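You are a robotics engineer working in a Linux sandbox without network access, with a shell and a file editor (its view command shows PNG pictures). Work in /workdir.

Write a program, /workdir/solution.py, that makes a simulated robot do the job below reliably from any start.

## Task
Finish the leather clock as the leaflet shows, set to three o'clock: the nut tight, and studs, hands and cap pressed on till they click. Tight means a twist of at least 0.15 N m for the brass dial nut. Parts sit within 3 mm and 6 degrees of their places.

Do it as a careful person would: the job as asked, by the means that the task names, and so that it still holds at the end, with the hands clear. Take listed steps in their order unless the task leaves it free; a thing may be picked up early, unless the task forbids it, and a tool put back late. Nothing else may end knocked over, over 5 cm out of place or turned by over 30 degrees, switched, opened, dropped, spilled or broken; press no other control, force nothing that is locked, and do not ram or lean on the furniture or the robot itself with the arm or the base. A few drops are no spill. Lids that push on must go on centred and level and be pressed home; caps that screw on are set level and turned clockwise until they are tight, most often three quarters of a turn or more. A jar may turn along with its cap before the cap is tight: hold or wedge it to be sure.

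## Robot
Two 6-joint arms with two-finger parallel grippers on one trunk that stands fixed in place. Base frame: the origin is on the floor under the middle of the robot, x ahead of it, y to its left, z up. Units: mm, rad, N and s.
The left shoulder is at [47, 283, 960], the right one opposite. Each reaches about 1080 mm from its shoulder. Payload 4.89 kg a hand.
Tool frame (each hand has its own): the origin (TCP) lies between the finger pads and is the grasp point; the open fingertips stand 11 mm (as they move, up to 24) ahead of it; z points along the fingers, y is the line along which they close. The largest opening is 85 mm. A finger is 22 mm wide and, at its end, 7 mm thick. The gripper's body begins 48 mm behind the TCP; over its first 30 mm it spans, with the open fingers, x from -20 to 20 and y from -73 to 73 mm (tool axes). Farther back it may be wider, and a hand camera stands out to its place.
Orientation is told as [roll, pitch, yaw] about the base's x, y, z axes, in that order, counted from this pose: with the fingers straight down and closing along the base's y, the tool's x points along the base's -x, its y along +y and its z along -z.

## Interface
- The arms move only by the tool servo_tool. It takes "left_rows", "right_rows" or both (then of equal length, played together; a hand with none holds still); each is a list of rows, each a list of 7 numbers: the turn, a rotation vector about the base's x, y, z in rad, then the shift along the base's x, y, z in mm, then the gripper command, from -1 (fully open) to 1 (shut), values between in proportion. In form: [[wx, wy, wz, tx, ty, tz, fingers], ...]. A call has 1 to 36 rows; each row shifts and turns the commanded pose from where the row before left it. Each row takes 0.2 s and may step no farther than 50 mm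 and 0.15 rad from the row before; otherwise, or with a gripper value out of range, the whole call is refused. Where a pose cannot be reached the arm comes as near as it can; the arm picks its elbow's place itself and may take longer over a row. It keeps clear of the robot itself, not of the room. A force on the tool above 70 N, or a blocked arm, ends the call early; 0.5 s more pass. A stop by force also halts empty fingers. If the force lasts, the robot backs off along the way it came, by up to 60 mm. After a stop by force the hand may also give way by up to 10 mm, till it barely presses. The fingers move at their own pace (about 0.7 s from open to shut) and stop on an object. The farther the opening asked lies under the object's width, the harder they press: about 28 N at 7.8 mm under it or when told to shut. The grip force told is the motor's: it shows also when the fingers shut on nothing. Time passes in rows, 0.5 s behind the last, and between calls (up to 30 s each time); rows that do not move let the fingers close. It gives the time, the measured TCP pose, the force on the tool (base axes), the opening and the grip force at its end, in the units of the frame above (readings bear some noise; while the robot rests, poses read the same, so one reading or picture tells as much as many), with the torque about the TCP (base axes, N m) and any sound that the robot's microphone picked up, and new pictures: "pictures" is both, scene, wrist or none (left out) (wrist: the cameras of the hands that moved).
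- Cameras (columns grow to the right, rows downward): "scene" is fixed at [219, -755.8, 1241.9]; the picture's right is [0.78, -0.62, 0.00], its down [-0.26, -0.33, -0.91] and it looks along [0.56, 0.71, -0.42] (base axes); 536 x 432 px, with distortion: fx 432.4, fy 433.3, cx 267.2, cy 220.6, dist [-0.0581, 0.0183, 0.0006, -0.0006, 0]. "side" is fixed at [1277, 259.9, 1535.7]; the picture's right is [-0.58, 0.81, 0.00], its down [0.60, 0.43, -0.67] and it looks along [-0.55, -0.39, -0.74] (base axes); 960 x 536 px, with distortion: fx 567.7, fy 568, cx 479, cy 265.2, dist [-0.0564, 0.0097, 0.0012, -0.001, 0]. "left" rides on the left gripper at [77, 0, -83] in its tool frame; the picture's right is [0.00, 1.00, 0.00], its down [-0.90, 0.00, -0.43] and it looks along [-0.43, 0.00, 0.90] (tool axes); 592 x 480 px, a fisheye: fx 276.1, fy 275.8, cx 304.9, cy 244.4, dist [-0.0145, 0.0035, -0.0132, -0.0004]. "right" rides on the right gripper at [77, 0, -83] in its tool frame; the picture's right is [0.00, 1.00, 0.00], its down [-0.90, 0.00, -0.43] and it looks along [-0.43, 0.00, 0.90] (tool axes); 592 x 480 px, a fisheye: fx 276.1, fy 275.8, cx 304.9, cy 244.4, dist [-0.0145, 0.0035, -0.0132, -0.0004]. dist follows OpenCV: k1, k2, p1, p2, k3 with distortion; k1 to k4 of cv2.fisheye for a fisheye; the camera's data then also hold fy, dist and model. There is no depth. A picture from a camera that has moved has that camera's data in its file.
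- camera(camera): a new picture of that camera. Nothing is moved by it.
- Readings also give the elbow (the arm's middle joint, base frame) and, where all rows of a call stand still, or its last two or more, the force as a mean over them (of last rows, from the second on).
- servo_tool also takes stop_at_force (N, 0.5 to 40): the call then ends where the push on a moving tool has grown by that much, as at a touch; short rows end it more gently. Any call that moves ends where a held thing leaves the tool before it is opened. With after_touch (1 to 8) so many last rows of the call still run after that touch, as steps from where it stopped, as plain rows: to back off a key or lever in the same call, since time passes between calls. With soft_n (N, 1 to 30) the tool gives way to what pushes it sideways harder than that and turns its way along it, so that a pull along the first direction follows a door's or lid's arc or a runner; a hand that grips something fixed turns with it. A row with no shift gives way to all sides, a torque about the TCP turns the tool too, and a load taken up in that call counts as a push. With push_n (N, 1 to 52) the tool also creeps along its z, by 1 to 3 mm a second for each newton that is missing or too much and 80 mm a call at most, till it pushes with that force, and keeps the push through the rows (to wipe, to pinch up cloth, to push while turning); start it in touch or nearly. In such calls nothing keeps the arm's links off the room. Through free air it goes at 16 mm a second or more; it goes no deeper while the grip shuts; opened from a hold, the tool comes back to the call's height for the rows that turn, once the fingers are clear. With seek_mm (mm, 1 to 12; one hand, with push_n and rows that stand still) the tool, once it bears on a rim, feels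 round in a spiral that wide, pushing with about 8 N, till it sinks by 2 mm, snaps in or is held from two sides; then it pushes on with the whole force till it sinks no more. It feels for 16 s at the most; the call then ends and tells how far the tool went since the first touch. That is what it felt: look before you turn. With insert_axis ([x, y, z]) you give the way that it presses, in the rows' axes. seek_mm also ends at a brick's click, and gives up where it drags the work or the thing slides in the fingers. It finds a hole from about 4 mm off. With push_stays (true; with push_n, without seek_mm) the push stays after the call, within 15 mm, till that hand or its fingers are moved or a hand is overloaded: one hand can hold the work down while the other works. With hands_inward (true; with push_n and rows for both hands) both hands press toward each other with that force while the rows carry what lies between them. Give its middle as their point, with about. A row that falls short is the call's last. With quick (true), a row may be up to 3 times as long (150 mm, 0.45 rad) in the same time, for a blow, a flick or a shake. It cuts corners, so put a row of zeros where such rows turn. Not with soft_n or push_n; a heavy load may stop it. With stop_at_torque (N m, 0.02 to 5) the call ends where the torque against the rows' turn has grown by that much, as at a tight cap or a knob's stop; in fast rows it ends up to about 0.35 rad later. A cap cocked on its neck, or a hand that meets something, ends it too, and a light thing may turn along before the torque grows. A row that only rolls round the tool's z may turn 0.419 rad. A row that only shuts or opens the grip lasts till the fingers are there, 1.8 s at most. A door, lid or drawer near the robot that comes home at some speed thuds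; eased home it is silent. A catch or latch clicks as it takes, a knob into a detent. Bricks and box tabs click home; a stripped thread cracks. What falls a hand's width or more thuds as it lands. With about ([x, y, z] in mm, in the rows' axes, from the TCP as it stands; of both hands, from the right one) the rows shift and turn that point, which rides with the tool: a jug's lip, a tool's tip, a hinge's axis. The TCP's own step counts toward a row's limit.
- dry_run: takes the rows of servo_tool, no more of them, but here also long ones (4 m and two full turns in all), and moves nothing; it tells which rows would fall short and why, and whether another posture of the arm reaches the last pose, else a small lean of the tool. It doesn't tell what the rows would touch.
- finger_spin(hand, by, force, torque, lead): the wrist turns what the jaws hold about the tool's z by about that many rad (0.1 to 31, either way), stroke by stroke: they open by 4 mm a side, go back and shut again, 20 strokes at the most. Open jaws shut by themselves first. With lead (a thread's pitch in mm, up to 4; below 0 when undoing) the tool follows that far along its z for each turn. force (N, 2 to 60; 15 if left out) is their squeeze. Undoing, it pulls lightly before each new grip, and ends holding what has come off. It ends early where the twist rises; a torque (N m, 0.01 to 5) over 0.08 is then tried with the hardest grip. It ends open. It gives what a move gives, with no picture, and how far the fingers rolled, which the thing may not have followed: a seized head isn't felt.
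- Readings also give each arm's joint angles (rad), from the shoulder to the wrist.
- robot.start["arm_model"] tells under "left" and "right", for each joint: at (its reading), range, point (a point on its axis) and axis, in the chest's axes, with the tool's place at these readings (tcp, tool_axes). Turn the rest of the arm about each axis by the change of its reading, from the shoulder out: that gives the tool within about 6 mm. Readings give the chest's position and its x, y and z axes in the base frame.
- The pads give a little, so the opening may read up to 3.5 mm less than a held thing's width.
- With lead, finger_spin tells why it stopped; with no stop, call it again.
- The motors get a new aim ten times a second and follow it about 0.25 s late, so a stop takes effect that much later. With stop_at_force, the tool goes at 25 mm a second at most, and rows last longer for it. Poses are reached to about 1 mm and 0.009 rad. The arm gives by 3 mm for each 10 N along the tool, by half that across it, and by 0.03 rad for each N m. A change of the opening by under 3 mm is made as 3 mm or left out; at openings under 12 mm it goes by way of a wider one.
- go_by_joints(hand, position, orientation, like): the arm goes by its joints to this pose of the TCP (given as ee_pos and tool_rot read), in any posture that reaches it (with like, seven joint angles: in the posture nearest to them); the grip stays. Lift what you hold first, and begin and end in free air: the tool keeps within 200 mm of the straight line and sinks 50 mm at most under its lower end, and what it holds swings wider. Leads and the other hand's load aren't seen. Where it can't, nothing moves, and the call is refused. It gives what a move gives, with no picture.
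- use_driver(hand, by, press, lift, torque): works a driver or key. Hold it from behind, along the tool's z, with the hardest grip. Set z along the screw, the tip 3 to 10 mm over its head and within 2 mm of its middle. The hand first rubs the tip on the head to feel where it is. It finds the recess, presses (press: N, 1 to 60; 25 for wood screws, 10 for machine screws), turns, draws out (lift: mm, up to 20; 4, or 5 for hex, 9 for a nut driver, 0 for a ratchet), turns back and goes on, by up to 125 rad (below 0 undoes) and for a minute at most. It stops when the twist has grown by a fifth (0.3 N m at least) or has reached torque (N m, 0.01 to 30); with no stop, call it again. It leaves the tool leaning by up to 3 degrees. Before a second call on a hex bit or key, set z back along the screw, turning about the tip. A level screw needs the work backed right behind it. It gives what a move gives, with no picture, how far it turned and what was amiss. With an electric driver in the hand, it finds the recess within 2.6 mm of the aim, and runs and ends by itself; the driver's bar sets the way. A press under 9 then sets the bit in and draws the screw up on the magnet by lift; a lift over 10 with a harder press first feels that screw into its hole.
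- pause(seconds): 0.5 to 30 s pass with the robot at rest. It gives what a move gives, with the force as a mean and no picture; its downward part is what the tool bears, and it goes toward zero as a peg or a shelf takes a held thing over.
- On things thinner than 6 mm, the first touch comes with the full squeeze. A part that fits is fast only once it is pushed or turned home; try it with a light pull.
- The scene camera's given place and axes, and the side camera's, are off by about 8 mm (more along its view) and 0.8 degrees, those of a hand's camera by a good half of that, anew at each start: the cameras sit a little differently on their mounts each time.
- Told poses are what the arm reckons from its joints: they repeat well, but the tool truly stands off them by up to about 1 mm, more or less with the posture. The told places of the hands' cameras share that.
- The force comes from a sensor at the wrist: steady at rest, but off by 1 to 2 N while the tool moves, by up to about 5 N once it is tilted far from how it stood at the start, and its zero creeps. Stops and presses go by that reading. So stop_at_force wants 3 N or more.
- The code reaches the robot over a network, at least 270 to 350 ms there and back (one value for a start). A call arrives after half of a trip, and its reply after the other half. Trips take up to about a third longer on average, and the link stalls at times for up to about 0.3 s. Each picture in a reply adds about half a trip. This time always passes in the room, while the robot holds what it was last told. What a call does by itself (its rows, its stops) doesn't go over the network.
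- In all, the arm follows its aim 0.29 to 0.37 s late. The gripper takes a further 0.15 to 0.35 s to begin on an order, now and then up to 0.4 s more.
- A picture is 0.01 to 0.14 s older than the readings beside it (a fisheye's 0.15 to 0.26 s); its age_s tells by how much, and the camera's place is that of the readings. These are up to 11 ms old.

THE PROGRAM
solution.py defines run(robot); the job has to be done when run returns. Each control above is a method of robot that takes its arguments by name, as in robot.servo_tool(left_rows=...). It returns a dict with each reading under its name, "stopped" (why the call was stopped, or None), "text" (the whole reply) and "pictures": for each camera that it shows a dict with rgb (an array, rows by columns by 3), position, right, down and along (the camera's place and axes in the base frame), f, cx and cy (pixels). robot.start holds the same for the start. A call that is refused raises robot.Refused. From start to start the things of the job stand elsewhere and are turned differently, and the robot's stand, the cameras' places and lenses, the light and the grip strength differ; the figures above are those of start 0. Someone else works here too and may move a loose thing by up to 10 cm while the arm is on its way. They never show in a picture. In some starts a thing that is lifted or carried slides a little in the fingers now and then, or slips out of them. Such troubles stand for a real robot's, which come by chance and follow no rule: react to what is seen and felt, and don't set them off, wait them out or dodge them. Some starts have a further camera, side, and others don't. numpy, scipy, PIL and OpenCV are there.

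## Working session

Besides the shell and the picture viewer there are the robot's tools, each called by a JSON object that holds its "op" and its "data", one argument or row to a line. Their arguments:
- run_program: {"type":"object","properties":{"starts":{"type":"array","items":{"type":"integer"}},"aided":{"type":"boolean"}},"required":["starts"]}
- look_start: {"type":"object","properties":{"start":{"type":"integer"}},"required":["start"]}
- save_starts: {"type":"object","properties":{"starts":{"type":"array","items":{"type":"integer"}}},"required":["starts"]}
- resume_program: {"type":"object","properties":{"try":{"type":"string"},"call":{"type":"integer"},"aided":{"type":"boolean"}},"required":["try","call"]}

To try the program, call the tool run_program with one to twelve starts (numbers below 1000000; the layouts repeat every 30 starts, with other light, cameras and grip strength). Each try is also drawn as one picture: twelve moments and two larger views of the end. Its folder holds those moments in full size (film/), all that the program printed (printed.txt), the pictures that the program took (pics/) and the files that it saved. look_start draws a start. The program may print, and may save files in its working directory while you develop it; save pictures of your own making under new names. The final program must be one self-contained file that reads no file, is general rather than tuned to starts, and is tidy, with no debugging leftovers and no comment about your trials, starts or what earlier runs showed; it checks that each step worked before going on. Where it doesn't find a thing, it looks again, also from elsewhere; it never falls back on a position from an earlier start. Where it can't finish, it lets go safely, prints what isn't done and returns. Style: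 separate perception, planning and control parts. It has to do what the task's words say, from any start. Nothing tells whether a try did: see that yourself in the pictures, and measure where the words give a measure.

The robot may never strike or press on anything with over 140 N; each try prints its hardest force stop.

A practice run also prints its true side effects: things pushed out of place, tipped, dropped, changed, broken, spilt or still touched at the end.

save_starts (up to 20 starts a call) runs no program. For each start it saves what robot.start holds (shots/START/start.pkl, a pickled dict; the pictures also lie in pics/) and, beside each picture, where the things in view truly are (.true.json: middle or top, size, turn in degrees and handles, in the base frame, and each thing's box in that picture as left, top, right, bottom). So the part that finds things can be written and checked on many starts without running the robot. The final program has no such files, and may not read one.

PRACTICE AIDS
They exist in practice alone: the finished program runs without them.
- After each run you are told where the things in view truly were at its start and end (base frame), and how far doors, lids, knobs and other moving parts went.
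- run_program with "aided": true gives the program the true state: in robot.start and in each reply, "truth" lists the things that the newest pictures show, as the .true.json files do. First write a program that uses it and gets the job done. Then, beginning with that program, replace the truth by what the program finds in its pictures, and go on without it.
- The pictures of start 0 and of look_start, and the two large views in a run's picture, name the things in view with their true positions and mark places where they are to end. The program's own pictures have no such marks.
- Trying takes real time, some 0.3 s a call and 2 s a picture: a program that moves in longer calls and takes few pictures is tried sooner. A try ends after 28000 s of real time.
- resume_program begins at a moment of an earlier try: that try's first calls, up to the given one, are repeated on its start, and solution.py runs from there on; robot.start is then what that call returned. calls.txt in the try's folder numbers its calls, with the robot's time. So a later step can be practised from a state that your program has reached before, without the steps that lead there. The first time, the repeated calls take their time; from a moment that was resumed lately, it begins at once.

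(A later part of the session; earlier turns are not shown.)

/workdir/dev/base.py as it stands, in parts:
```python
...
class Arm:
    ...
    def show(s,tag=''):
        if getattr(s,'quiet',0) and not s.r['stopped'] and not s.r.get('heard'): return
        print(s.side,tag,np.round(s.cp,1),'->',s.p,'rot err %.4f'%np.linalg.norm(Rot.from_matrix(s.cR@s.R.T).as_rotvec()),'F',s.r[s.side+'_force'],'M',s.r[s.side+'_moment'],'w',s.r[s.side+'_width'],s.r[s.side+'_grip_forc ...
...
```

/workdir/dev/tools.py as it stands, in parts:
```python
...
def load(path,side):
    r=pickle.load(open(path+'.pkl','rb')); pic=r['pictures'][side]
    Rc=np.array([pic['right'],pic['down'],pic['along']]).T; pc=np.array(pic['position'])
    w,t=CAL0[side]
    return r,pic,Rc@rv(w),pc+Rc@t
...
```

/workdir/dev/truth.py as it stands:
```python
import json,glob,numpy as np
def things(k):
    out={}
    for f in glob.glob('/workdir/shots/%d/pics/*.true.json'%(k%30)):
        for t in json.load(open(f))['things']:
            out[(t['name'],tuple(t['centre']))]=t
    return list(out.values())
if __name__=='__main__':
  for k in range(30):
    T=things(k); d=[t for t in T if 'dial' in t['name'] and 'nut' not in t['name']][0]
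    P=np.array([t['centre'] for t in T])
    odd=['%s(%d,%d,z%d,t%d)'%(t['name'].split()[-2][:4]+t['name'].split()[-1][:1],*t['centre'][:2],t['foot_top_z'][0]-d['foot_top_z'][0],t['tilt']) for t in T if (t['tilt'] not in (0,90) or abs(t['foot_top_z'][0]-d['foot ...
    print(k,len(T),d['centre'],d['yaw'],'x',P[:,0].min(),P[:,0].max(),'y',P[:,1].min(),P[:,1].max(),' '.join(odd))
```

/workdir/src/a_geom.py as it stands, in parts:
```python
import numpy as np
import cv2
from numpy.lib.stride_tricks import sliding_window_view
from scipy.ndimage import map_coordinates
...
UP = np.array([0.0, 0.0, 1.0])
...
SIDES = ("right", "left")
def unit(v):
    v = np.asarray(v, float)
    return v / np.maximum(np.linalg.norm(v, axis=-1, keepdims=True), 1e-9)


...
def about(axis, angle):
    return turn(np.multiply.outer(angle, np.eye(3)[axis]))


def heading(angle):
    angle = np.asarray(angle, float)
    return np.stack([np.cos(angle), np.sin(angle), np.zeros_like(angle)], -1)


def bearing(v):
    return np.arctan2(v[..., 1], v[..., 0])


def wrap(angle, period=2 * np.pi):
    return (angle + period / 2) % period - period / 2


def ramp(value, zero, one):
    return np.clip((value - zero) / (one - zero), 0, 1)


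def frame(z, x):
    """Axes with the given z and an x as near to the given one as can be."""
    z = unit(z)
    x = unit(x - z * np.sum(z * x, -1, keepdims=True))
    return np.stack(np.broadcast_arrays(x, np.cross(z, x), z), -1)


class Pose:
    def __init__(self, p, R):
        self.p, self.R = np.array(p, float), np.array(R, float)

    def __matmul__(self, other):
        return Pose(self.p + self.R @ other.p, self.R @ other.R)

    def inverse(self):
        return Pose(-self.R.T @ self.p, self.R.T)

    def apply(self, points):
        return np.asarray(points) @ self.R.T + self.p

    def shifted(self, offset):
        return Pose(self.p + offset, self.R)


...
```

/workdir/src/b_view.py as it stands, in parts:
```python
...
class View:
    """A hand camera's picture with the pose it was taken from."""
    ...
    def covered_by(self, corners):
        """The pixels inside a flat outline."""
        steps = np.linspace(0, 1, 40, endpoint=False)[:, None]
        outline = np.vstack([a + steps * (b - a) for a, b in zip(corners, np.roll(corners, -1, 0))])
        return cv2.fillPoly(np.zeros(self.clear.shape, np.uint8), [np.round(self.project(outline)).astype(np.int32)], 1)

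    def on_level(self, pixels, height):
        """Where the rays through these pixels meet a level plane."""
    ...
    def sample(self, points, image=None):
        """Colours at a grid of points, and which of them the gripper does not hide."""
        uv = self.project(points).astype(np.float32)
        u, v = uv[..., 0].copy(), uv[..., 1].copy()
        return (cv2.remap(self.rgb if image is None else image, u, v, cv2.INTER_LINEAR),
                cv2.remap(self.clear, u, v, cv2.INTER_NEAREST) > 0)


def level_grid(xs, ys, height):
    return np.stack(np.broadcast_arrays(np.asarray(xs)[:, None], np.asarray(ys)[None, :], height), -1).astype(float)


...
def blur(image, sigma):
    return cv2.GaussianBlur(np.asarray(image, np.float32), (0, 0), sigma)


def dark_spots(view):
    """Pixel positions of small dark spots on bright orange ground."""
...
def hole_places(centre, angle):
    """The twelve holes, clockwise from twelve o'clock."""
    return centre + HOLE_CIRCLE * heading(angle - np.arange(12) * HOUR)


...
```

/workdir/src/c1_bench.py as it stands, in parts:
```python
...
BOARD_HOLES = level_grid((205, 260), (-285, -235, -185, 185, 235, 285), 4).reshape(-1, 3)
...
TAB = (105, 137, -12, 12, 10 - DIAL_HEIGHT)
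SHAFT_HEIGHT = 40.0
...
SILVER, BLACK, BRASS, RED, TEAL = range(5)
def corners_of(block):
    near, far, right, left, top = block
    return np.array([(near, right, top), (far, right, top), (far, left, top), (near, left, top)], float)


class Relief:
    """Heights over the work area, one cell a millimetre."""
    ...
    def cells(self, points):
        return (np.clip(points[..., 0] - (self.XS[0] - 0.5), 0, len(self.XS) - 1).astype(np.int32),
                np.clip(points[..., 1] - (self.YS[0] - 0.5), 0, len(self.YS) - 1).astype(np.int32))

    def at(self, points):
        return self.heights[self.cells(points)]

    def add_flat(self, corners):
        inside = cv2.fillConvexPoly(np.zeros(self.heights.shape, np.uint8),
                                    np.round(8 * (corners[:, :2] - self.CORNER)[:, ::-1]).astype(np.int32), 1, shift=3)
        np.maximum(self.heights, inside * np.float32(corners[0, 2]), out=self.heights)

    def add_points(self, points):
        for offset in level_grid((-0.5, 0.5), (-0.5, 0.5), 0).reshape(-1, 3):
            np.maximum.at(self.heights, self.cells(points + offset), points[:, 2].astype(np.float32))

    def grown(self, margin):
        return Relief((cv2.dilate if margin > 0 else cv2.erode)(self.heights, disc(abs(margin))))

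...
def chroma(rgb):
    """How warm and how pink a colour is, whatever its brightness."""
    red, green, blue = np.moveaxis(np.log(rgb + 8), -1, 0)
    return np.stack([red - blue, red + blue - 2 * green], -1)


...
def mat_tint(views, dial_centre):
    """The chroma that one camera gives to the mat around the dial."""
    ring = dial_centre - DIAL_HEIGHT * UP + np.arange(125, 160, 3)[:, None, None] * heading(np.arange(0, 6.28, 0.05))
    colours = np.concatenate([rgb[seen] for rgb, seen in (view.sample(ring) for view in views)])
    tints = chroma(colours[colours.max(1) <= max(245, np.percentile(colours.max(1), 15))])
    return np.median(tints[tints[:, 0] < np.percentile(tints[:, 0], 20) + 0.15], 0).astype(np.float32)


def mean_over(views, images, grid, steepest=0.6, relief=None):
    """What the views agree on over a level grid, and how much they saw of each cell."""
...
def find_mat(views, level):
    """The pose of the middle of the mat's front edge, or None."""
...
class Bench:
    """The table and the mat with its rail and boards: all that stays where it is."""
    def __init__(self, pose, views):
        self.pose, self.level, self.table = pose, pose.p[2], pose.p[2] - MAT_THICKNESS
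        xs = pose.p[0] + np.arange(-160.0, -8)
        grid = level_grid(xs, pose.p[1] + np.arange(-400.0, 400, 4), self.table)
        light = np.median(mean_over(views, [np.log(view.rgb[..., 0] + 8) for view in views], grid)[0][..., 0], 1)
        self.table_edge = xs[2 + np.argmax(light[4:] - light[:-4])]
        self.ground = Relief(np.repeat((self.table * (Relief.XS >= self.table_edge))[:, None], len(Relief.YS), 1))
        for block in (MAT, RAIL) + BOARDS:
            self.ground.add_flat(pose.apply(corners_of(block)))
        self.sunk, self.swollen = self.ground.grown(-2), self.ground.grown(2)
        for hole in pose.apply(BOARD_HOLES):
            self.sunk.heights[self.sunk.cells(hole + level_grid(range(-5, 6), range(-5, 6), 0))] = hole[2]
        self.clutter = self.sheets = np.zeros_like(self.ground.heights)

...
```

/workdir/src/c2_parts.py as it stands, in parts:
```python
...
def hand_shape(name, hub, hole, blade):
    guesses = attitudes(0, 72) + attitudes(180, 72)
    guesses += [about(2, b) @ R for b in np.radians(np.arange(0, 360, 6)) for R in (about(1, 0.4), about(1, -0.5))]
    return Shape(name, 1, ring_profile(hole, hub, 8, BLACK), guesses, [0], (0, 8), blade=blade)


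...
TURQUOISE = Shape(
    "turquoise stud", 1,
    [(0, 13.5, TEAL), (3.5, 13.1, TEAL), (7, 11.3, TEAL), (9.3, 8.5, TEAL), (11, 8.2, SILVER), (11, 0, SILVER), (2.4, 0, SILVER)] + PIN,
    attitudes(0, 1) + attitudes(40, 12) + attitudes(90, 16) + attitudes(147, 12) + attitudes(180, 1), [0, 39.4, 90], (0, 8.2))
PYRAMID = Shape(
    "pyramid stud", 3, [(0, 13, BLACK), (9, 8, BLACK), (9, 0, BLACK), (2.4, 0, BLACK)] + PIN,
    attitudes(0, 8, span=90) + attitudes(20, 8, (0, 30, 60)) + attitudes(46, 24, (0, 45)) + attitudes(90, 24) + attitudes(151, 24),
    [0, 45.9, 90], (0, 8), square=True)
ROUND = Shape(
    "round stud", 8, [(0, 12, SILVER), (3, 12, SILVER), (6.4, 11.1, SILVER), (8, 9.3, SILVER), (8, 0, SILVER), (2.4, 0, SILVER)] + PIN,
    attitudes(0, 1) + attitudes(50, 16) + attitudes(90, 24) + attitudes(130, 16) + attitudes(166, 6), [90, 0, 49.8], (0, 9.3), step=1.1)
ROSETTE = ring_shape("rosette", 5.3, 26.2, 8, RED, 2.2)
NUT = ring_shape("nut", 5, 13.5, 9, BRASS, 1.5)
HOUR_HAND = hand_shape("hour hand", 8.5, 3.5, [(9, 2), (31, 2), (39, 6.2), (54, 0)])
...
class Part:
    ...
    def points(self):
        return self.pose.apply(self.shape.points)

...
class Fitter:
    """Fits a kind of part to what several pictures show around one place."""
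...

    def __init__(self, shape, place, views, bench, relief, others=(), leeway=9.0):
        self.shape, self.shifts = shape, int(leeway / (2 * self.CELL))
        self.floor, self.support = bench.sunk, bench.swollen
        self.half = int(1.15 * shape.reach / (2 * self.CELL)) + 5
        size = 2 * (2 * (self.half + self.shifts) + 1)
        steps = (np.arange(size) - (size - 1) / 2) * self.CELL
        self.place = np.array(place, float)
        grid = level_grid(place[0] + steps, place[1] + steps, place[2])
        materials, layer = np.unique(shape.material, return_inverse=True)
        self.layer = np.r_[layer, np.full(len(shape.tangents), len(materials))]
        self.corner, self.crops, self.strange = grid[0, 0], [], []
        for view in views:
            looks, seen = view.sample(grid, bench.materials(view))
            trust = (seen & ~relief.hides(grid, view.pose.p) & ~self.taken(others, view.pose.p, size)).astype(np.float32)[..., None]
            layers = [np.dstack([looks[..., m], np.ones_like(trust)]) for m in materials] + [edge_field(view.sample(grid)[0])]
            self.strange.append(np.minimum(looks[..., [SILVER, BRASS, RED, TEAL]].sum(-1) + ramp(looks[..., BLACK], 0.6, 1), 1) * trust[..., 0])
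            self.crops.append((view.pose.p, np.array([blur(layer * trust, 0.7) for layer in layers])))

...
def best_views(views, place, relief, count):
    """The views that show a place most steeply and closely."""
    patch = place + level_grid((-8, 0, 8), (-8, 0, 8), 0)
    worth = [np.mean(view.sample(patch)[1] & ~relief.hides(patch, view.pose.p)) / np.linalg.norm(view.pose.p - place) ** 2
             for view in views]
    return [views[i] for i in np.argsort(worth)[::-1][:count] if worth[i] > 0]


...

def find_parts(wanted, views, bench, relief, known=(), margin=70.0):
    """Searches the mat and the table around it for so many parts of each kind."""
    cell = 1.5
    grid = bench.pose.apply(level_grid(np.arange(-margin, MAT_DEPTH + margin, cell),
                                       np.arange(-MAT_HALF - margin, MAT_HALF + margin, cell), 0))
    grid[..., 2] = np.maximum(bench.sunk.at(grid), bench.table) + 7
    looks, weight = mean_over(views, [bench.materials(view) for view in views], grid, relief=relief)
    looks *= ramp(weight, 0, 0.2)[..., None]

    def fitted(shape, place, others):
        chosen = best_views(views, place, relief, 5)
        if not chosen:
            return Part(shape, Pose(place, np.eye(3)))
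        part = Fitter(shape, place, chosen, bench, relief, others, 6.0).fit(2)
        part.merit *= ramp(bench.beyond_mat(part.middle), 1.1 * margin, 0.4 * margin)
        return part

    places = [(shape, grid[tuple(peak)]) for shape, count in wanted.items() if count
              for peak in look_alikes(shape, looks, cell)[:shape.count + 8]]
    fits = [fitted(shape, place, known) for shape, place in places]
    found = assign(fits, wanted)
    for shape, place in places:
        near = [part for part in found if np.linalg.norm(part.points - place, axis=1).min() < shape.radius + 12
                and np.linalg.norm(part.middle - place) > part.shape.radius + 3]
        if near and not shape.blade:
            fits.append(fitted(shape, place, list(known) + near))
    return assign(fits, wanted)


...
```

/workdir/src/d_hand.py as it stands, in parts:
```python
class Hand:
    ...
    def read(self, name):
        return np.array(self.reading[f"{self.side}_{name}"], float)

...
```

```bash
cd /workdir; cp -r src /tmp/src_backup_1
cat > src/c3_dial.py <<'EOF'


FACE_RADIUS = 106.5


class Dial:
    def __init__(self, centre, noon):
        self.centre, self.noon = np.array(centre, float), noon
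        self.fitted = []

    @property
    def pose(self):
        """Its face's middle, with x toward twelve o'clock."""
        return Pose(self.centre, about(2, self.noon))

    @property
    def parts(self):
        return [Part(shape, self.pose @ pose) for shape, pose in self.fitted]

    def draw(self, relief):
        relief.add_flat(self.centre + DIAL_RADIUS * CIRCLE)
        relief.add_flat(self.centre + 3 * CIRCLE + SHAFT_HEIGHT * UP)
        relief.add_flat(self.pose.apply(corners_of(TAB)))


def find_face(view, guess, leeway):
    """The middle of the dial's face, from the edge of its dark rim; None where too little of that shows."""
    steps = np.arange(-111 - leeway, 111 + leeway, 1.5)
    grid = level_grid(guess[0] + steps, guess[1] + steps, guess[2])
    rgb, seen = view.sample(grid)
    slope = np.dstack(np.gradient(blur(np.log(rgb[..., 0] + 8), 1)))
    slope *= seen[..., None] / (np.linalg.norm(slope, axis=-1, keepdims=True) + 0.08)
    out = level_grid(np.arange(-73, 74), np.arange(-73, 74), 0)[..., :2] * 1.5
    ring = -unit(out) * (np.abs(np.linalg.norm(out, axis=-1, keepdims=True) - FACE_RADIUS) < 1.5)
    votes = cv2.matchTemplate(slope, ring.astype(np.float32), cv2.TM_CCORR)
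    centre = grid[tuple(np.array(np.unravel_index(votes.argmax(), votes.shape)) + 73)]
    rays, across = heading(np.arange(180) * np.pi / 90), np.arange(-3.5, 3.6, 0.25)
    for _ in range(3):
        rgb, seen = view.sample(centre + rays[:, None] * (FACE_RADIUS + across)[:, None])
        inside, outside = rgb[:, :5, 0].mean(1), rgb[:, -5:, 0].mean(1)
        edge = 7.25 * (ramp(rgb[..., 0], outside[:, None], np.maximum(inside, outside + 1)[:, None]).mean(1) - 0.5)
        usable = seen.all(1) & (inside > 1.3 * outside + 5)
        terms, weights = np.c_[rays[:, :2], np.ones(len(rays))], usable * 1.0
        for _ in range(5):
            fit = np.linalg.solve(terms.T @ (terms * weights[:, None]) + np.diag([0.01, 0.01, 2]), terms.T @ (edge * weights))
            weights = usable / (1 + ((edge - terms @ fit) / 0.3) ** 2) ** 2
        centre = centre + np.r_[fit[:2], 0]
    return centre if weights.sum() > 30 and abs(fit[2]) < 2.5 else None


def find_tab(views, centre, bench):
    """The bearing of the red tab that marks twelve o'clock, or None."""
    angles = np.radians(np.arange(360))
    drum = Relief(bench.ground.heights)
    drum.add_flat(centre + (DIAL_RADIUS + 1) * CIRCLE)
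    red = [bench.materials(view)[..., RED] for view in views]
    on, beyond = (mean_over(views, red, centre + TAB[4] * UP + radii[:, None, None] * heading(angles), 0.3, drum)[0].mean((0, 2))
                  for radii in (np.arange(124.0, 136), np.arange(141.0, 150)))
    window = np.cos(np.clip(wrap(angles[:, None] - angles) / 0.1, -np.pi, np.pi))
    fit = np.where(window > 0, window, 0.3 * window * (window > -1)) @ (on - beyond)
    return angles[fit.argmax()] if fit.max() > 1.5 else None


def true_noon(views, dial):
    """The dial's turn, bettered by where its holes and the studs in them show."""
    sweep, errors = np.radians(np.arange(-13, 13.1, 0.25)), []
    studs = [part.pose.p for part in dial.parts]
    for hole in hole_places(dial.centre, dial.noon):
        height = 6.0 * any(np.linalg.norm(stud - hole) < 5 for stud in studs)
        grid = dial.centre + height * UP + (HOLE_CIRCLE + np.arange(-1.5, 2))[:, None, None] * heading(bearing(hole - dial.centre) + sweep)
        for rgb, seen in (view.sample(grid) for view in views):
            orange = (rgb[..., 0] - rgb[..., 2]).mean(0)
            weights = ramp(orange / max(np.percentile(orange, 85), 1), 0.55, 0.3)
            if seen.all() and weights.sum() > 4 and not weights[[0, -1]].any():
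                errors.append(np.average(sweep, weights=weights))
    return dial.noon + (np.median(errors) if len(errors) > 1 else 0)


def find_hole(view, guess):
    """Where an empty hole shows near its reckoned place; that place itself where it doesn't."""
    spots = view.on_level(dark_spots(view), guess[2])
    near = spots[np.linalg.norm(spots - guess, axis=1) < 3]
    return near[0] if len(near) else guess


class Scene:
    """All that is known of the work place."""

    def __init__(self, bench, dial):
        self.bench, self.dial, self.loose = bench, dial, []
        self.redraw()

    def redraw(self):
        self.ground = Relief(self.bench.ground.heights)
        self.dial.draw(self.ground)
        self.floor, self.support = self.ground.grown(-2), self.ground.grown(2)
        for hole in self.bench.pose.apply(BOARD_HOLES):
            self.floor.heights[self.floor.cells(hole + level_grid(range(-5, 6), range(-5, 6), 0))] = hole[2]
        self.screen = Relief(np.maximum(self.support.heights, self.bench.sheets))

    def materials(self, view):
        """The bench's reading of a picture, with the dial's orange face not taken for brass."""
        looks = self.bench.materials(view).copy()
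        face = (view.covered_by(self.dial.centre + DIAL_RADIUS * CIRCLE[::4] * 1.03) & view.clear) > 0
        if face.any():
            pink = chroma(blur(view.rgb, 0.7))[face, 1]
            looks[face, BRASS] *= ramp(pink - np.median(pink), -0.08, -0.2)
        return looks

    def others(self, part):
        return [other for other in self.loose + self.dial.parts if other is not part]

    def obstacles(self, but=None):
        """Everything that the gripper must keep off, but for the body of one part."""
        relief = Relief(np.maximum.reduce([self.ground.heights, self.bench.clutter, self.bench.sheets]))
        for part in self.others(but):
            relief.add_points(part.points)
        if but and but.shape.blade:
            relief.add_points(but.points[but.shape.points[:, 0] > but.shape.radius + 1])
        return relief
EOF
python - <<'EOF'
import re
p='/workdir/src/c1_bench.py'; s=open(p).read()
s=s.replace('''        self.sunk, self.swollen = self.ground.grown(-2), self.ground.grown(2)
        for hole in pose.apply(BOARD_HOLES):
            self.sunk.heights[self.sunk.cells(hole + level_grid(range(-5, 6), range(-5, 6), 0))] = hole[2]
''','')
open(p,'w').write(s)
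p='/workdir/src/a_geom.py'; s=open(p).read()
s=s.replace('import numpy as np\nimport cv2\n','from functools import lru_cache\n\nimport cv2\nimport numpy as np\n')
s=s.replace('''class Pose:
    def __init__''','''CIRCLE = heading(np.arange(48) * np.pi / 24)


class Pose:
    def __init__''')
open(p,'w').write(s)
p='/workdir/src/c2_parts.py'; s=open(p).read()
s=s.replace('def __init__(self, shape, place, views, bench, relief, others=(), leeway=9.0):','def __init__(self, shape, place, views, scene, others=(), leeway=9.0):')
s=s.replace('self.floor, self.support = bench.sunk, bench.swollen','self.floor, self.support = scene.floor, scene.support')
s=s.replace('looks, seen = view.sample(grid, bench.materials(view))\n            trust = (seen & ~relief.hides','looks, seen = view.sample(grid, scene.materials(view))\n            trust = (seen & ~scene.screen.hides')
s=s.replace('def find_parts(wanted, views, bench, relief, known=(), margin=70.0):','def find_parts(wanted, views, scene, known=(), margin=70.0):')
s=s.replace('''    cell = 1.5
    grid = bench.pose''','''    cell, bench = 1.5, scene.bench
    grid = bench.pose''')
s=s.replace('np.maximum(bench.sunk.at(grid), bench.table) + 7','np.maximum(scene.floor.at(grid), bench.table) + 7')
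s=s.replace('''[bench.materials(view) for view in views], grid, relief=relief)
    looks *= ramp(weight, 0, 0.2)[..., None]
''','''[scene.materials(view) for view in views], grid, relief=scene.screen)
    taken = Relief(bench.sheets)
    for part in known:
        taken.add_points(part.points)
    looks *= (ramp(weight, 0, 0.2) * (taken.grown(2).at(grid) == 0))[..., None]
''')
s=s.replace('best_views(views, place, relief, 5)','best_views(views, place, scene.screen, 5)')
s=s.replace('Fitter(shape, place, chosen, bench, relief, others, 6.0)','Fitter(shape, place, chosen, scene, others, 6.0)')
s=s.replace('for R in (about(1, 0.4), about(1, -0.5))]','for R in about(1, np.array([0.4, -0.35, -0.7]))]')
open(p,'w').write(s)
EOF
cat > dev/lib.py <<'EOF'
import pickle,glob,os,time,sys
for _f in sorted(glob.glob('/workdir/src/[abc]*_*.py')): exec(compile(open(_f).read(),_f,'exec'))
sys.path.insert(0,'/workdir/dev')
from truth import things
np.set_printoptions(precision=2,suppress=True,linewidth=170)
IDENT=Pose(np.zeros(3),np.eye(3))
def save(im,name='a'): cv2.imwrite('/workdir/v/%s.png'%name,np.clip(im,0,255).astype(np.uint8)[...,::-1] if im.ndim==3 else np.clip(im,0,255).astype(np.uint8))
def tile(ims,cols):
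    ims=list(ims); h=max(i.shape[0] for i in ims); w=max(i.shape[1] for i in ims)
    ims=[np.pad(i if i.ndim==3 else np.dstack([i]*3),((0,h-i.shape[0]),(0,w-i.shape[1]),(0,0))) for i in ims]
    while len(ims)%cols: ims.append(ims[0]*0)
    return np.vstack([np.hstack(ims[i:i+cols]) for i in range(0,len(ims),cols)])
def mosaic0(views,xs,ys,z,p=8):
    G=level_grid(xs,ys,z); num=0;den=1e-12
    for v in views:
        c,ok=v.sample(G); d=v.pose.p-G; w=ok*(d[...,2]/np.linalg.norm(d,axis=-1))**p/(d[...,2]/200)**4
        num=num+c*w[...,None]; den=den+w
    return num/den[...,None]
KS=[1,2,3,5,7,9,11,13,14,15,17,22,26,27,28]
def closeups(D):
    out={}
    for d in D:
        if d['tag']=='close': out.setdefault(tuple(d['thing']['centre']),[]).append(d)
    res=[]
    for c,ds in out.items():
        t0=ds[0]['thing']; t=min([t for t in ds[1]['truth'] if t['name']==t0['name']] or [t0],key=lambda t:np.linalg.norm(np.array(t['centre'])-c))
        res.append((t,[d['view'] for d in ds]))
    return res
def crop(v,c,half=22,s=3):
    c=np.array(c,float); R=frame(c-v.pose.p,np.array([0,-1.,0])); a=np.arange(-half,half,1/s)
    return v.sample(c+a[None,:,None]*R[:,0]+a[:,None,None]*R[:,1])[0]
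def get(k):
    D,cal=pickle.load(open('/workdir/dev/cache%d.pkl'%k,'rb'))
    cal={s:(Pose(*cal[s][:2]),cal[s][2]) for s in SIDES}
    for d in D: d['view']=View(d['pic'],d['width'],cal[d['side']][0])
    for s in SIDES:
        t=mat_tint([d['view'] for d in D if d['side']==s and d['tag']=='cal'],cal[s][1])
        for d in D:
            if d['side']==s: d['view'].tint=t
    return D,cal
NAMES={'round silver stud':ROUND,'black pyramid stud':PYRAMID,'short hour hand':HOUR_HAND,'leather rosette':ROSETTE,'brass dial nut':NUT,'turquoise stud':TURQUOISE}
def scene(k):
    D,cal=get(k); V=[d['view'] for d in D if d['tag']=='survey']
    B=Bench(find_mat(V,cal['left'][1][2]-30),V)
    return D,cal,V,B
def true_dial(d):
    t=[t for t in d['truth'] if t['name']=='leather clock dial']
    if not t: return None
    a=np.radians(t[0]['yaw']+90); return Dial(np.r_[t[0]['centre'][:2],773.4]-11*heading(a),a)
def bbox_centre(p):
    s=p.shape; return p.pose.apply((s.points.min(0)+s.points.max(0))/2)
def overlay(v,part,c,half=22,s=3):
    c=np.array(c,float); R=frame(c-v.pose.p,np.array([0,-1.,0])); im=np.ascontiguousarray(crop(v,c,half,s))
    P=part.points; n=part.shape.normals@part.pose.R.T; ray=P-v.pose.p
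    q=(v.pose.p+ray*(((c-v.pose.p)@R[:,2])/(ray@R[:,2]))[:,None]-c)@R[:,:2]; q=((q+half)*s).astype(np.float32)
    z=part.shape.points[:,2]; x=part.shape.points[:,0]
    for m,col in (((z>=0)&(x<=part.shape.radius+.1),(255,0,0)),(z<0,(0,0,255)),(x>part.shape.radius+.1,(0,0,255))):
        if m.any(): cv2.polylines(im,[np.round(cv2.convexHull(q[m])).astype(np.int32)],True,col,1)
    return im
EOF
cat > dev/dial_test.py <<'EOF'
exec(open('/workdir/dev/lib.py').read())
for k in [int(a) for a in sys.argv[1:]]:
    D,cal,V,B=scene(k); out=[]
    for s in SIDES:
        C=[d for d in D if d['side']==s and d['tag']=='cal']; T=true_dial(C[-1]); c=cal[s][1]
        t0=time.time(); F=[find_face(d['view'],c+[40,-50,0],130) for d in C]; dt=(time.time()-t0)/5
        e=[np.linalg.norm(f-c).round(1) if f is not None else None for f in F]
        a=find_tab([d['view'] for d in C[-3:]],c,B)
        n=true_noon([C[-1]['view']],Dial(c,a if a is not None else T.noon))
        X=[d for d in D if d['side']==s and d['tag'] in('close','survey') and true_dial(d)]
        G=[(find_face(d['view'],np.r_[true_dial(d).centre[:2],c[2]],12),true_dial(d).centre) for d in X]; E=[np.linalg.norm((g-t)[:2]) for g,t in G if g is not None]
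        out.append('%s tab %s noon %.1f others %d/%d max %.1f'%(' '.join(map(str,e)),None if a is None else round(np.degrees(wrap(a-T.noon)),1),np.degrees(wrap(n-T.noon)),len(E),len(G),max(E)))
    print(k,' | '.join(out),'%.2fs'%dt,flush=True)
EOF
export OMP_NUM_THREADS=1 OPENBLAS_NUM_THREADS=1; python dev/dial_test.py 1 2 3 5 7 9 11 13 & python dev/dial_test.py 14 15 17 22 26 27 28; wait
```

```text
14 0.3 0.2 0.1 0.1 0.3 tab -1.0 noon 0.3 others 15/35 max 3.4 | 0.4 0.4 0.2 0.3 0.2 tab 1.0 noon 0.3 others 5/26 max 2.4 0.02s
1 0.4 0.2 0.3 0.3 0.2 tab -2.0 noon -0.1 others 15/32 max 1.8 | 0.4 0.1 0.6 0.2 0.3 tab 1.0 noon 0.0 others 10/29 max 2.9 0.02s
15 0.3 1.0 0.4 0.4 0.1 tab -1.0 noon -0.1 others 14/29 max 2.9 | 0.6 1.1 0.2 0.5 0.1 tab 1.0 noon 0.2 others 15/32 max 2.6 0.02s
2 30.9 30.2 30.4 30.5 0.1 tab -1.0 noon -0.2 others 13/29 max 1.9 | 0.3 0.4 0.1 0.2 0.3 tab 1.0 noon -0.5 others 20/32 max 2.5 0.02s
17 0.2 0.4 0.1 0.1 0.1 tab -1.0 noon -0.4 others 10/29 max 2.9 | 0.2 0.5 0.1 0.1 0.3 tab -1.0 noon -0.3 others 15/32 max 1.4 0.02s
3 0.3 0.2 0.1 0.5 0.4 tab -1.0 noon -0.2 others 17/32 max 8.6 | 0.3 0.5 0.2 0.2 0.4 tab 1.0 noon -0.3 others 13/29 max 2.2 0.02s
22 0.4 0.4 0.6 0.1 0.3 tab -2.0 noon -0.1 others 7/8 max 2.1 | 0.3 0.4 0.3 0.1 0.0 tab 1.0 noon 0.1 others 1/8 max 1.6 0.02s
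5 0.4 0.2 0.2 0.1 0.2 tab -1.0 noon 0.1 others 13/29 max 3.8 | 0.4 0.4 0.1 0.4 0.7 tab 1.0 noon -0.1 others 13/32 max 3.7 0.02s
26 0.2 0.2 0.4 0.1 0.1 tab -2.0 noon -0.4 others 11/26 max 1.2 | 0.2 0.5 0.2 0.1 0.3 tab 1.0 noon -0.4 others 26/35 max 1.1 0.02s
7 0.5 0.7 0.2 0.4 0.4 tab 0.0 noon 0.4 others 3/8 max 2.9 | 0.4 0.1 0.4 0.3 0.1 tab 2.0 noon 0.4 others 5/8 max 2.1 0.02s
27 30.2 30.1 30.3 30.1 0.2 tab None noon -0.2 others 9/29 max 6.5 | 0.5 0.5 0.1 0.2 0.4 tab 3.0 noon 0.1 others 15/32 max 3.5 0.02s
9 0.2 0.4 0.2 0.2 0.3 tab -1.0 noon 0.4 others 15/32 max 3.7 | 0.4 0.4 0.4 0.2 0.3 tab 2.0 noon -0.1 others 19/29 max 5.6 0.02s
11 0.2 0.4 0.1 0.2 0.1 tab -1.0 noon -0.0 others 10/29 max 2.3 | 0.3 0.1 0.4 0.5 0.2 tab 1.0 noon -0.4 others 18/32 max 2.3 0.02s
28 0.3 0.1 0.2 0.2 0.2 tab 1.0 noon 0.4 others 13/29 max 2.5 | 0.1 0.4 0.1 0.1 0.2 tab 1.0 noon 0.5 others 11/32 max 4.3 0.02s
13 0.3 0.4 0.4 0.4 0.2 tab -1.0 noon -0.1 others 6/8 max 1.9 | 0.5 0.8 0.3 0.3 0.4 tab 1.0 noon 0.0 others 3/8 max 1.2 0.02s
```

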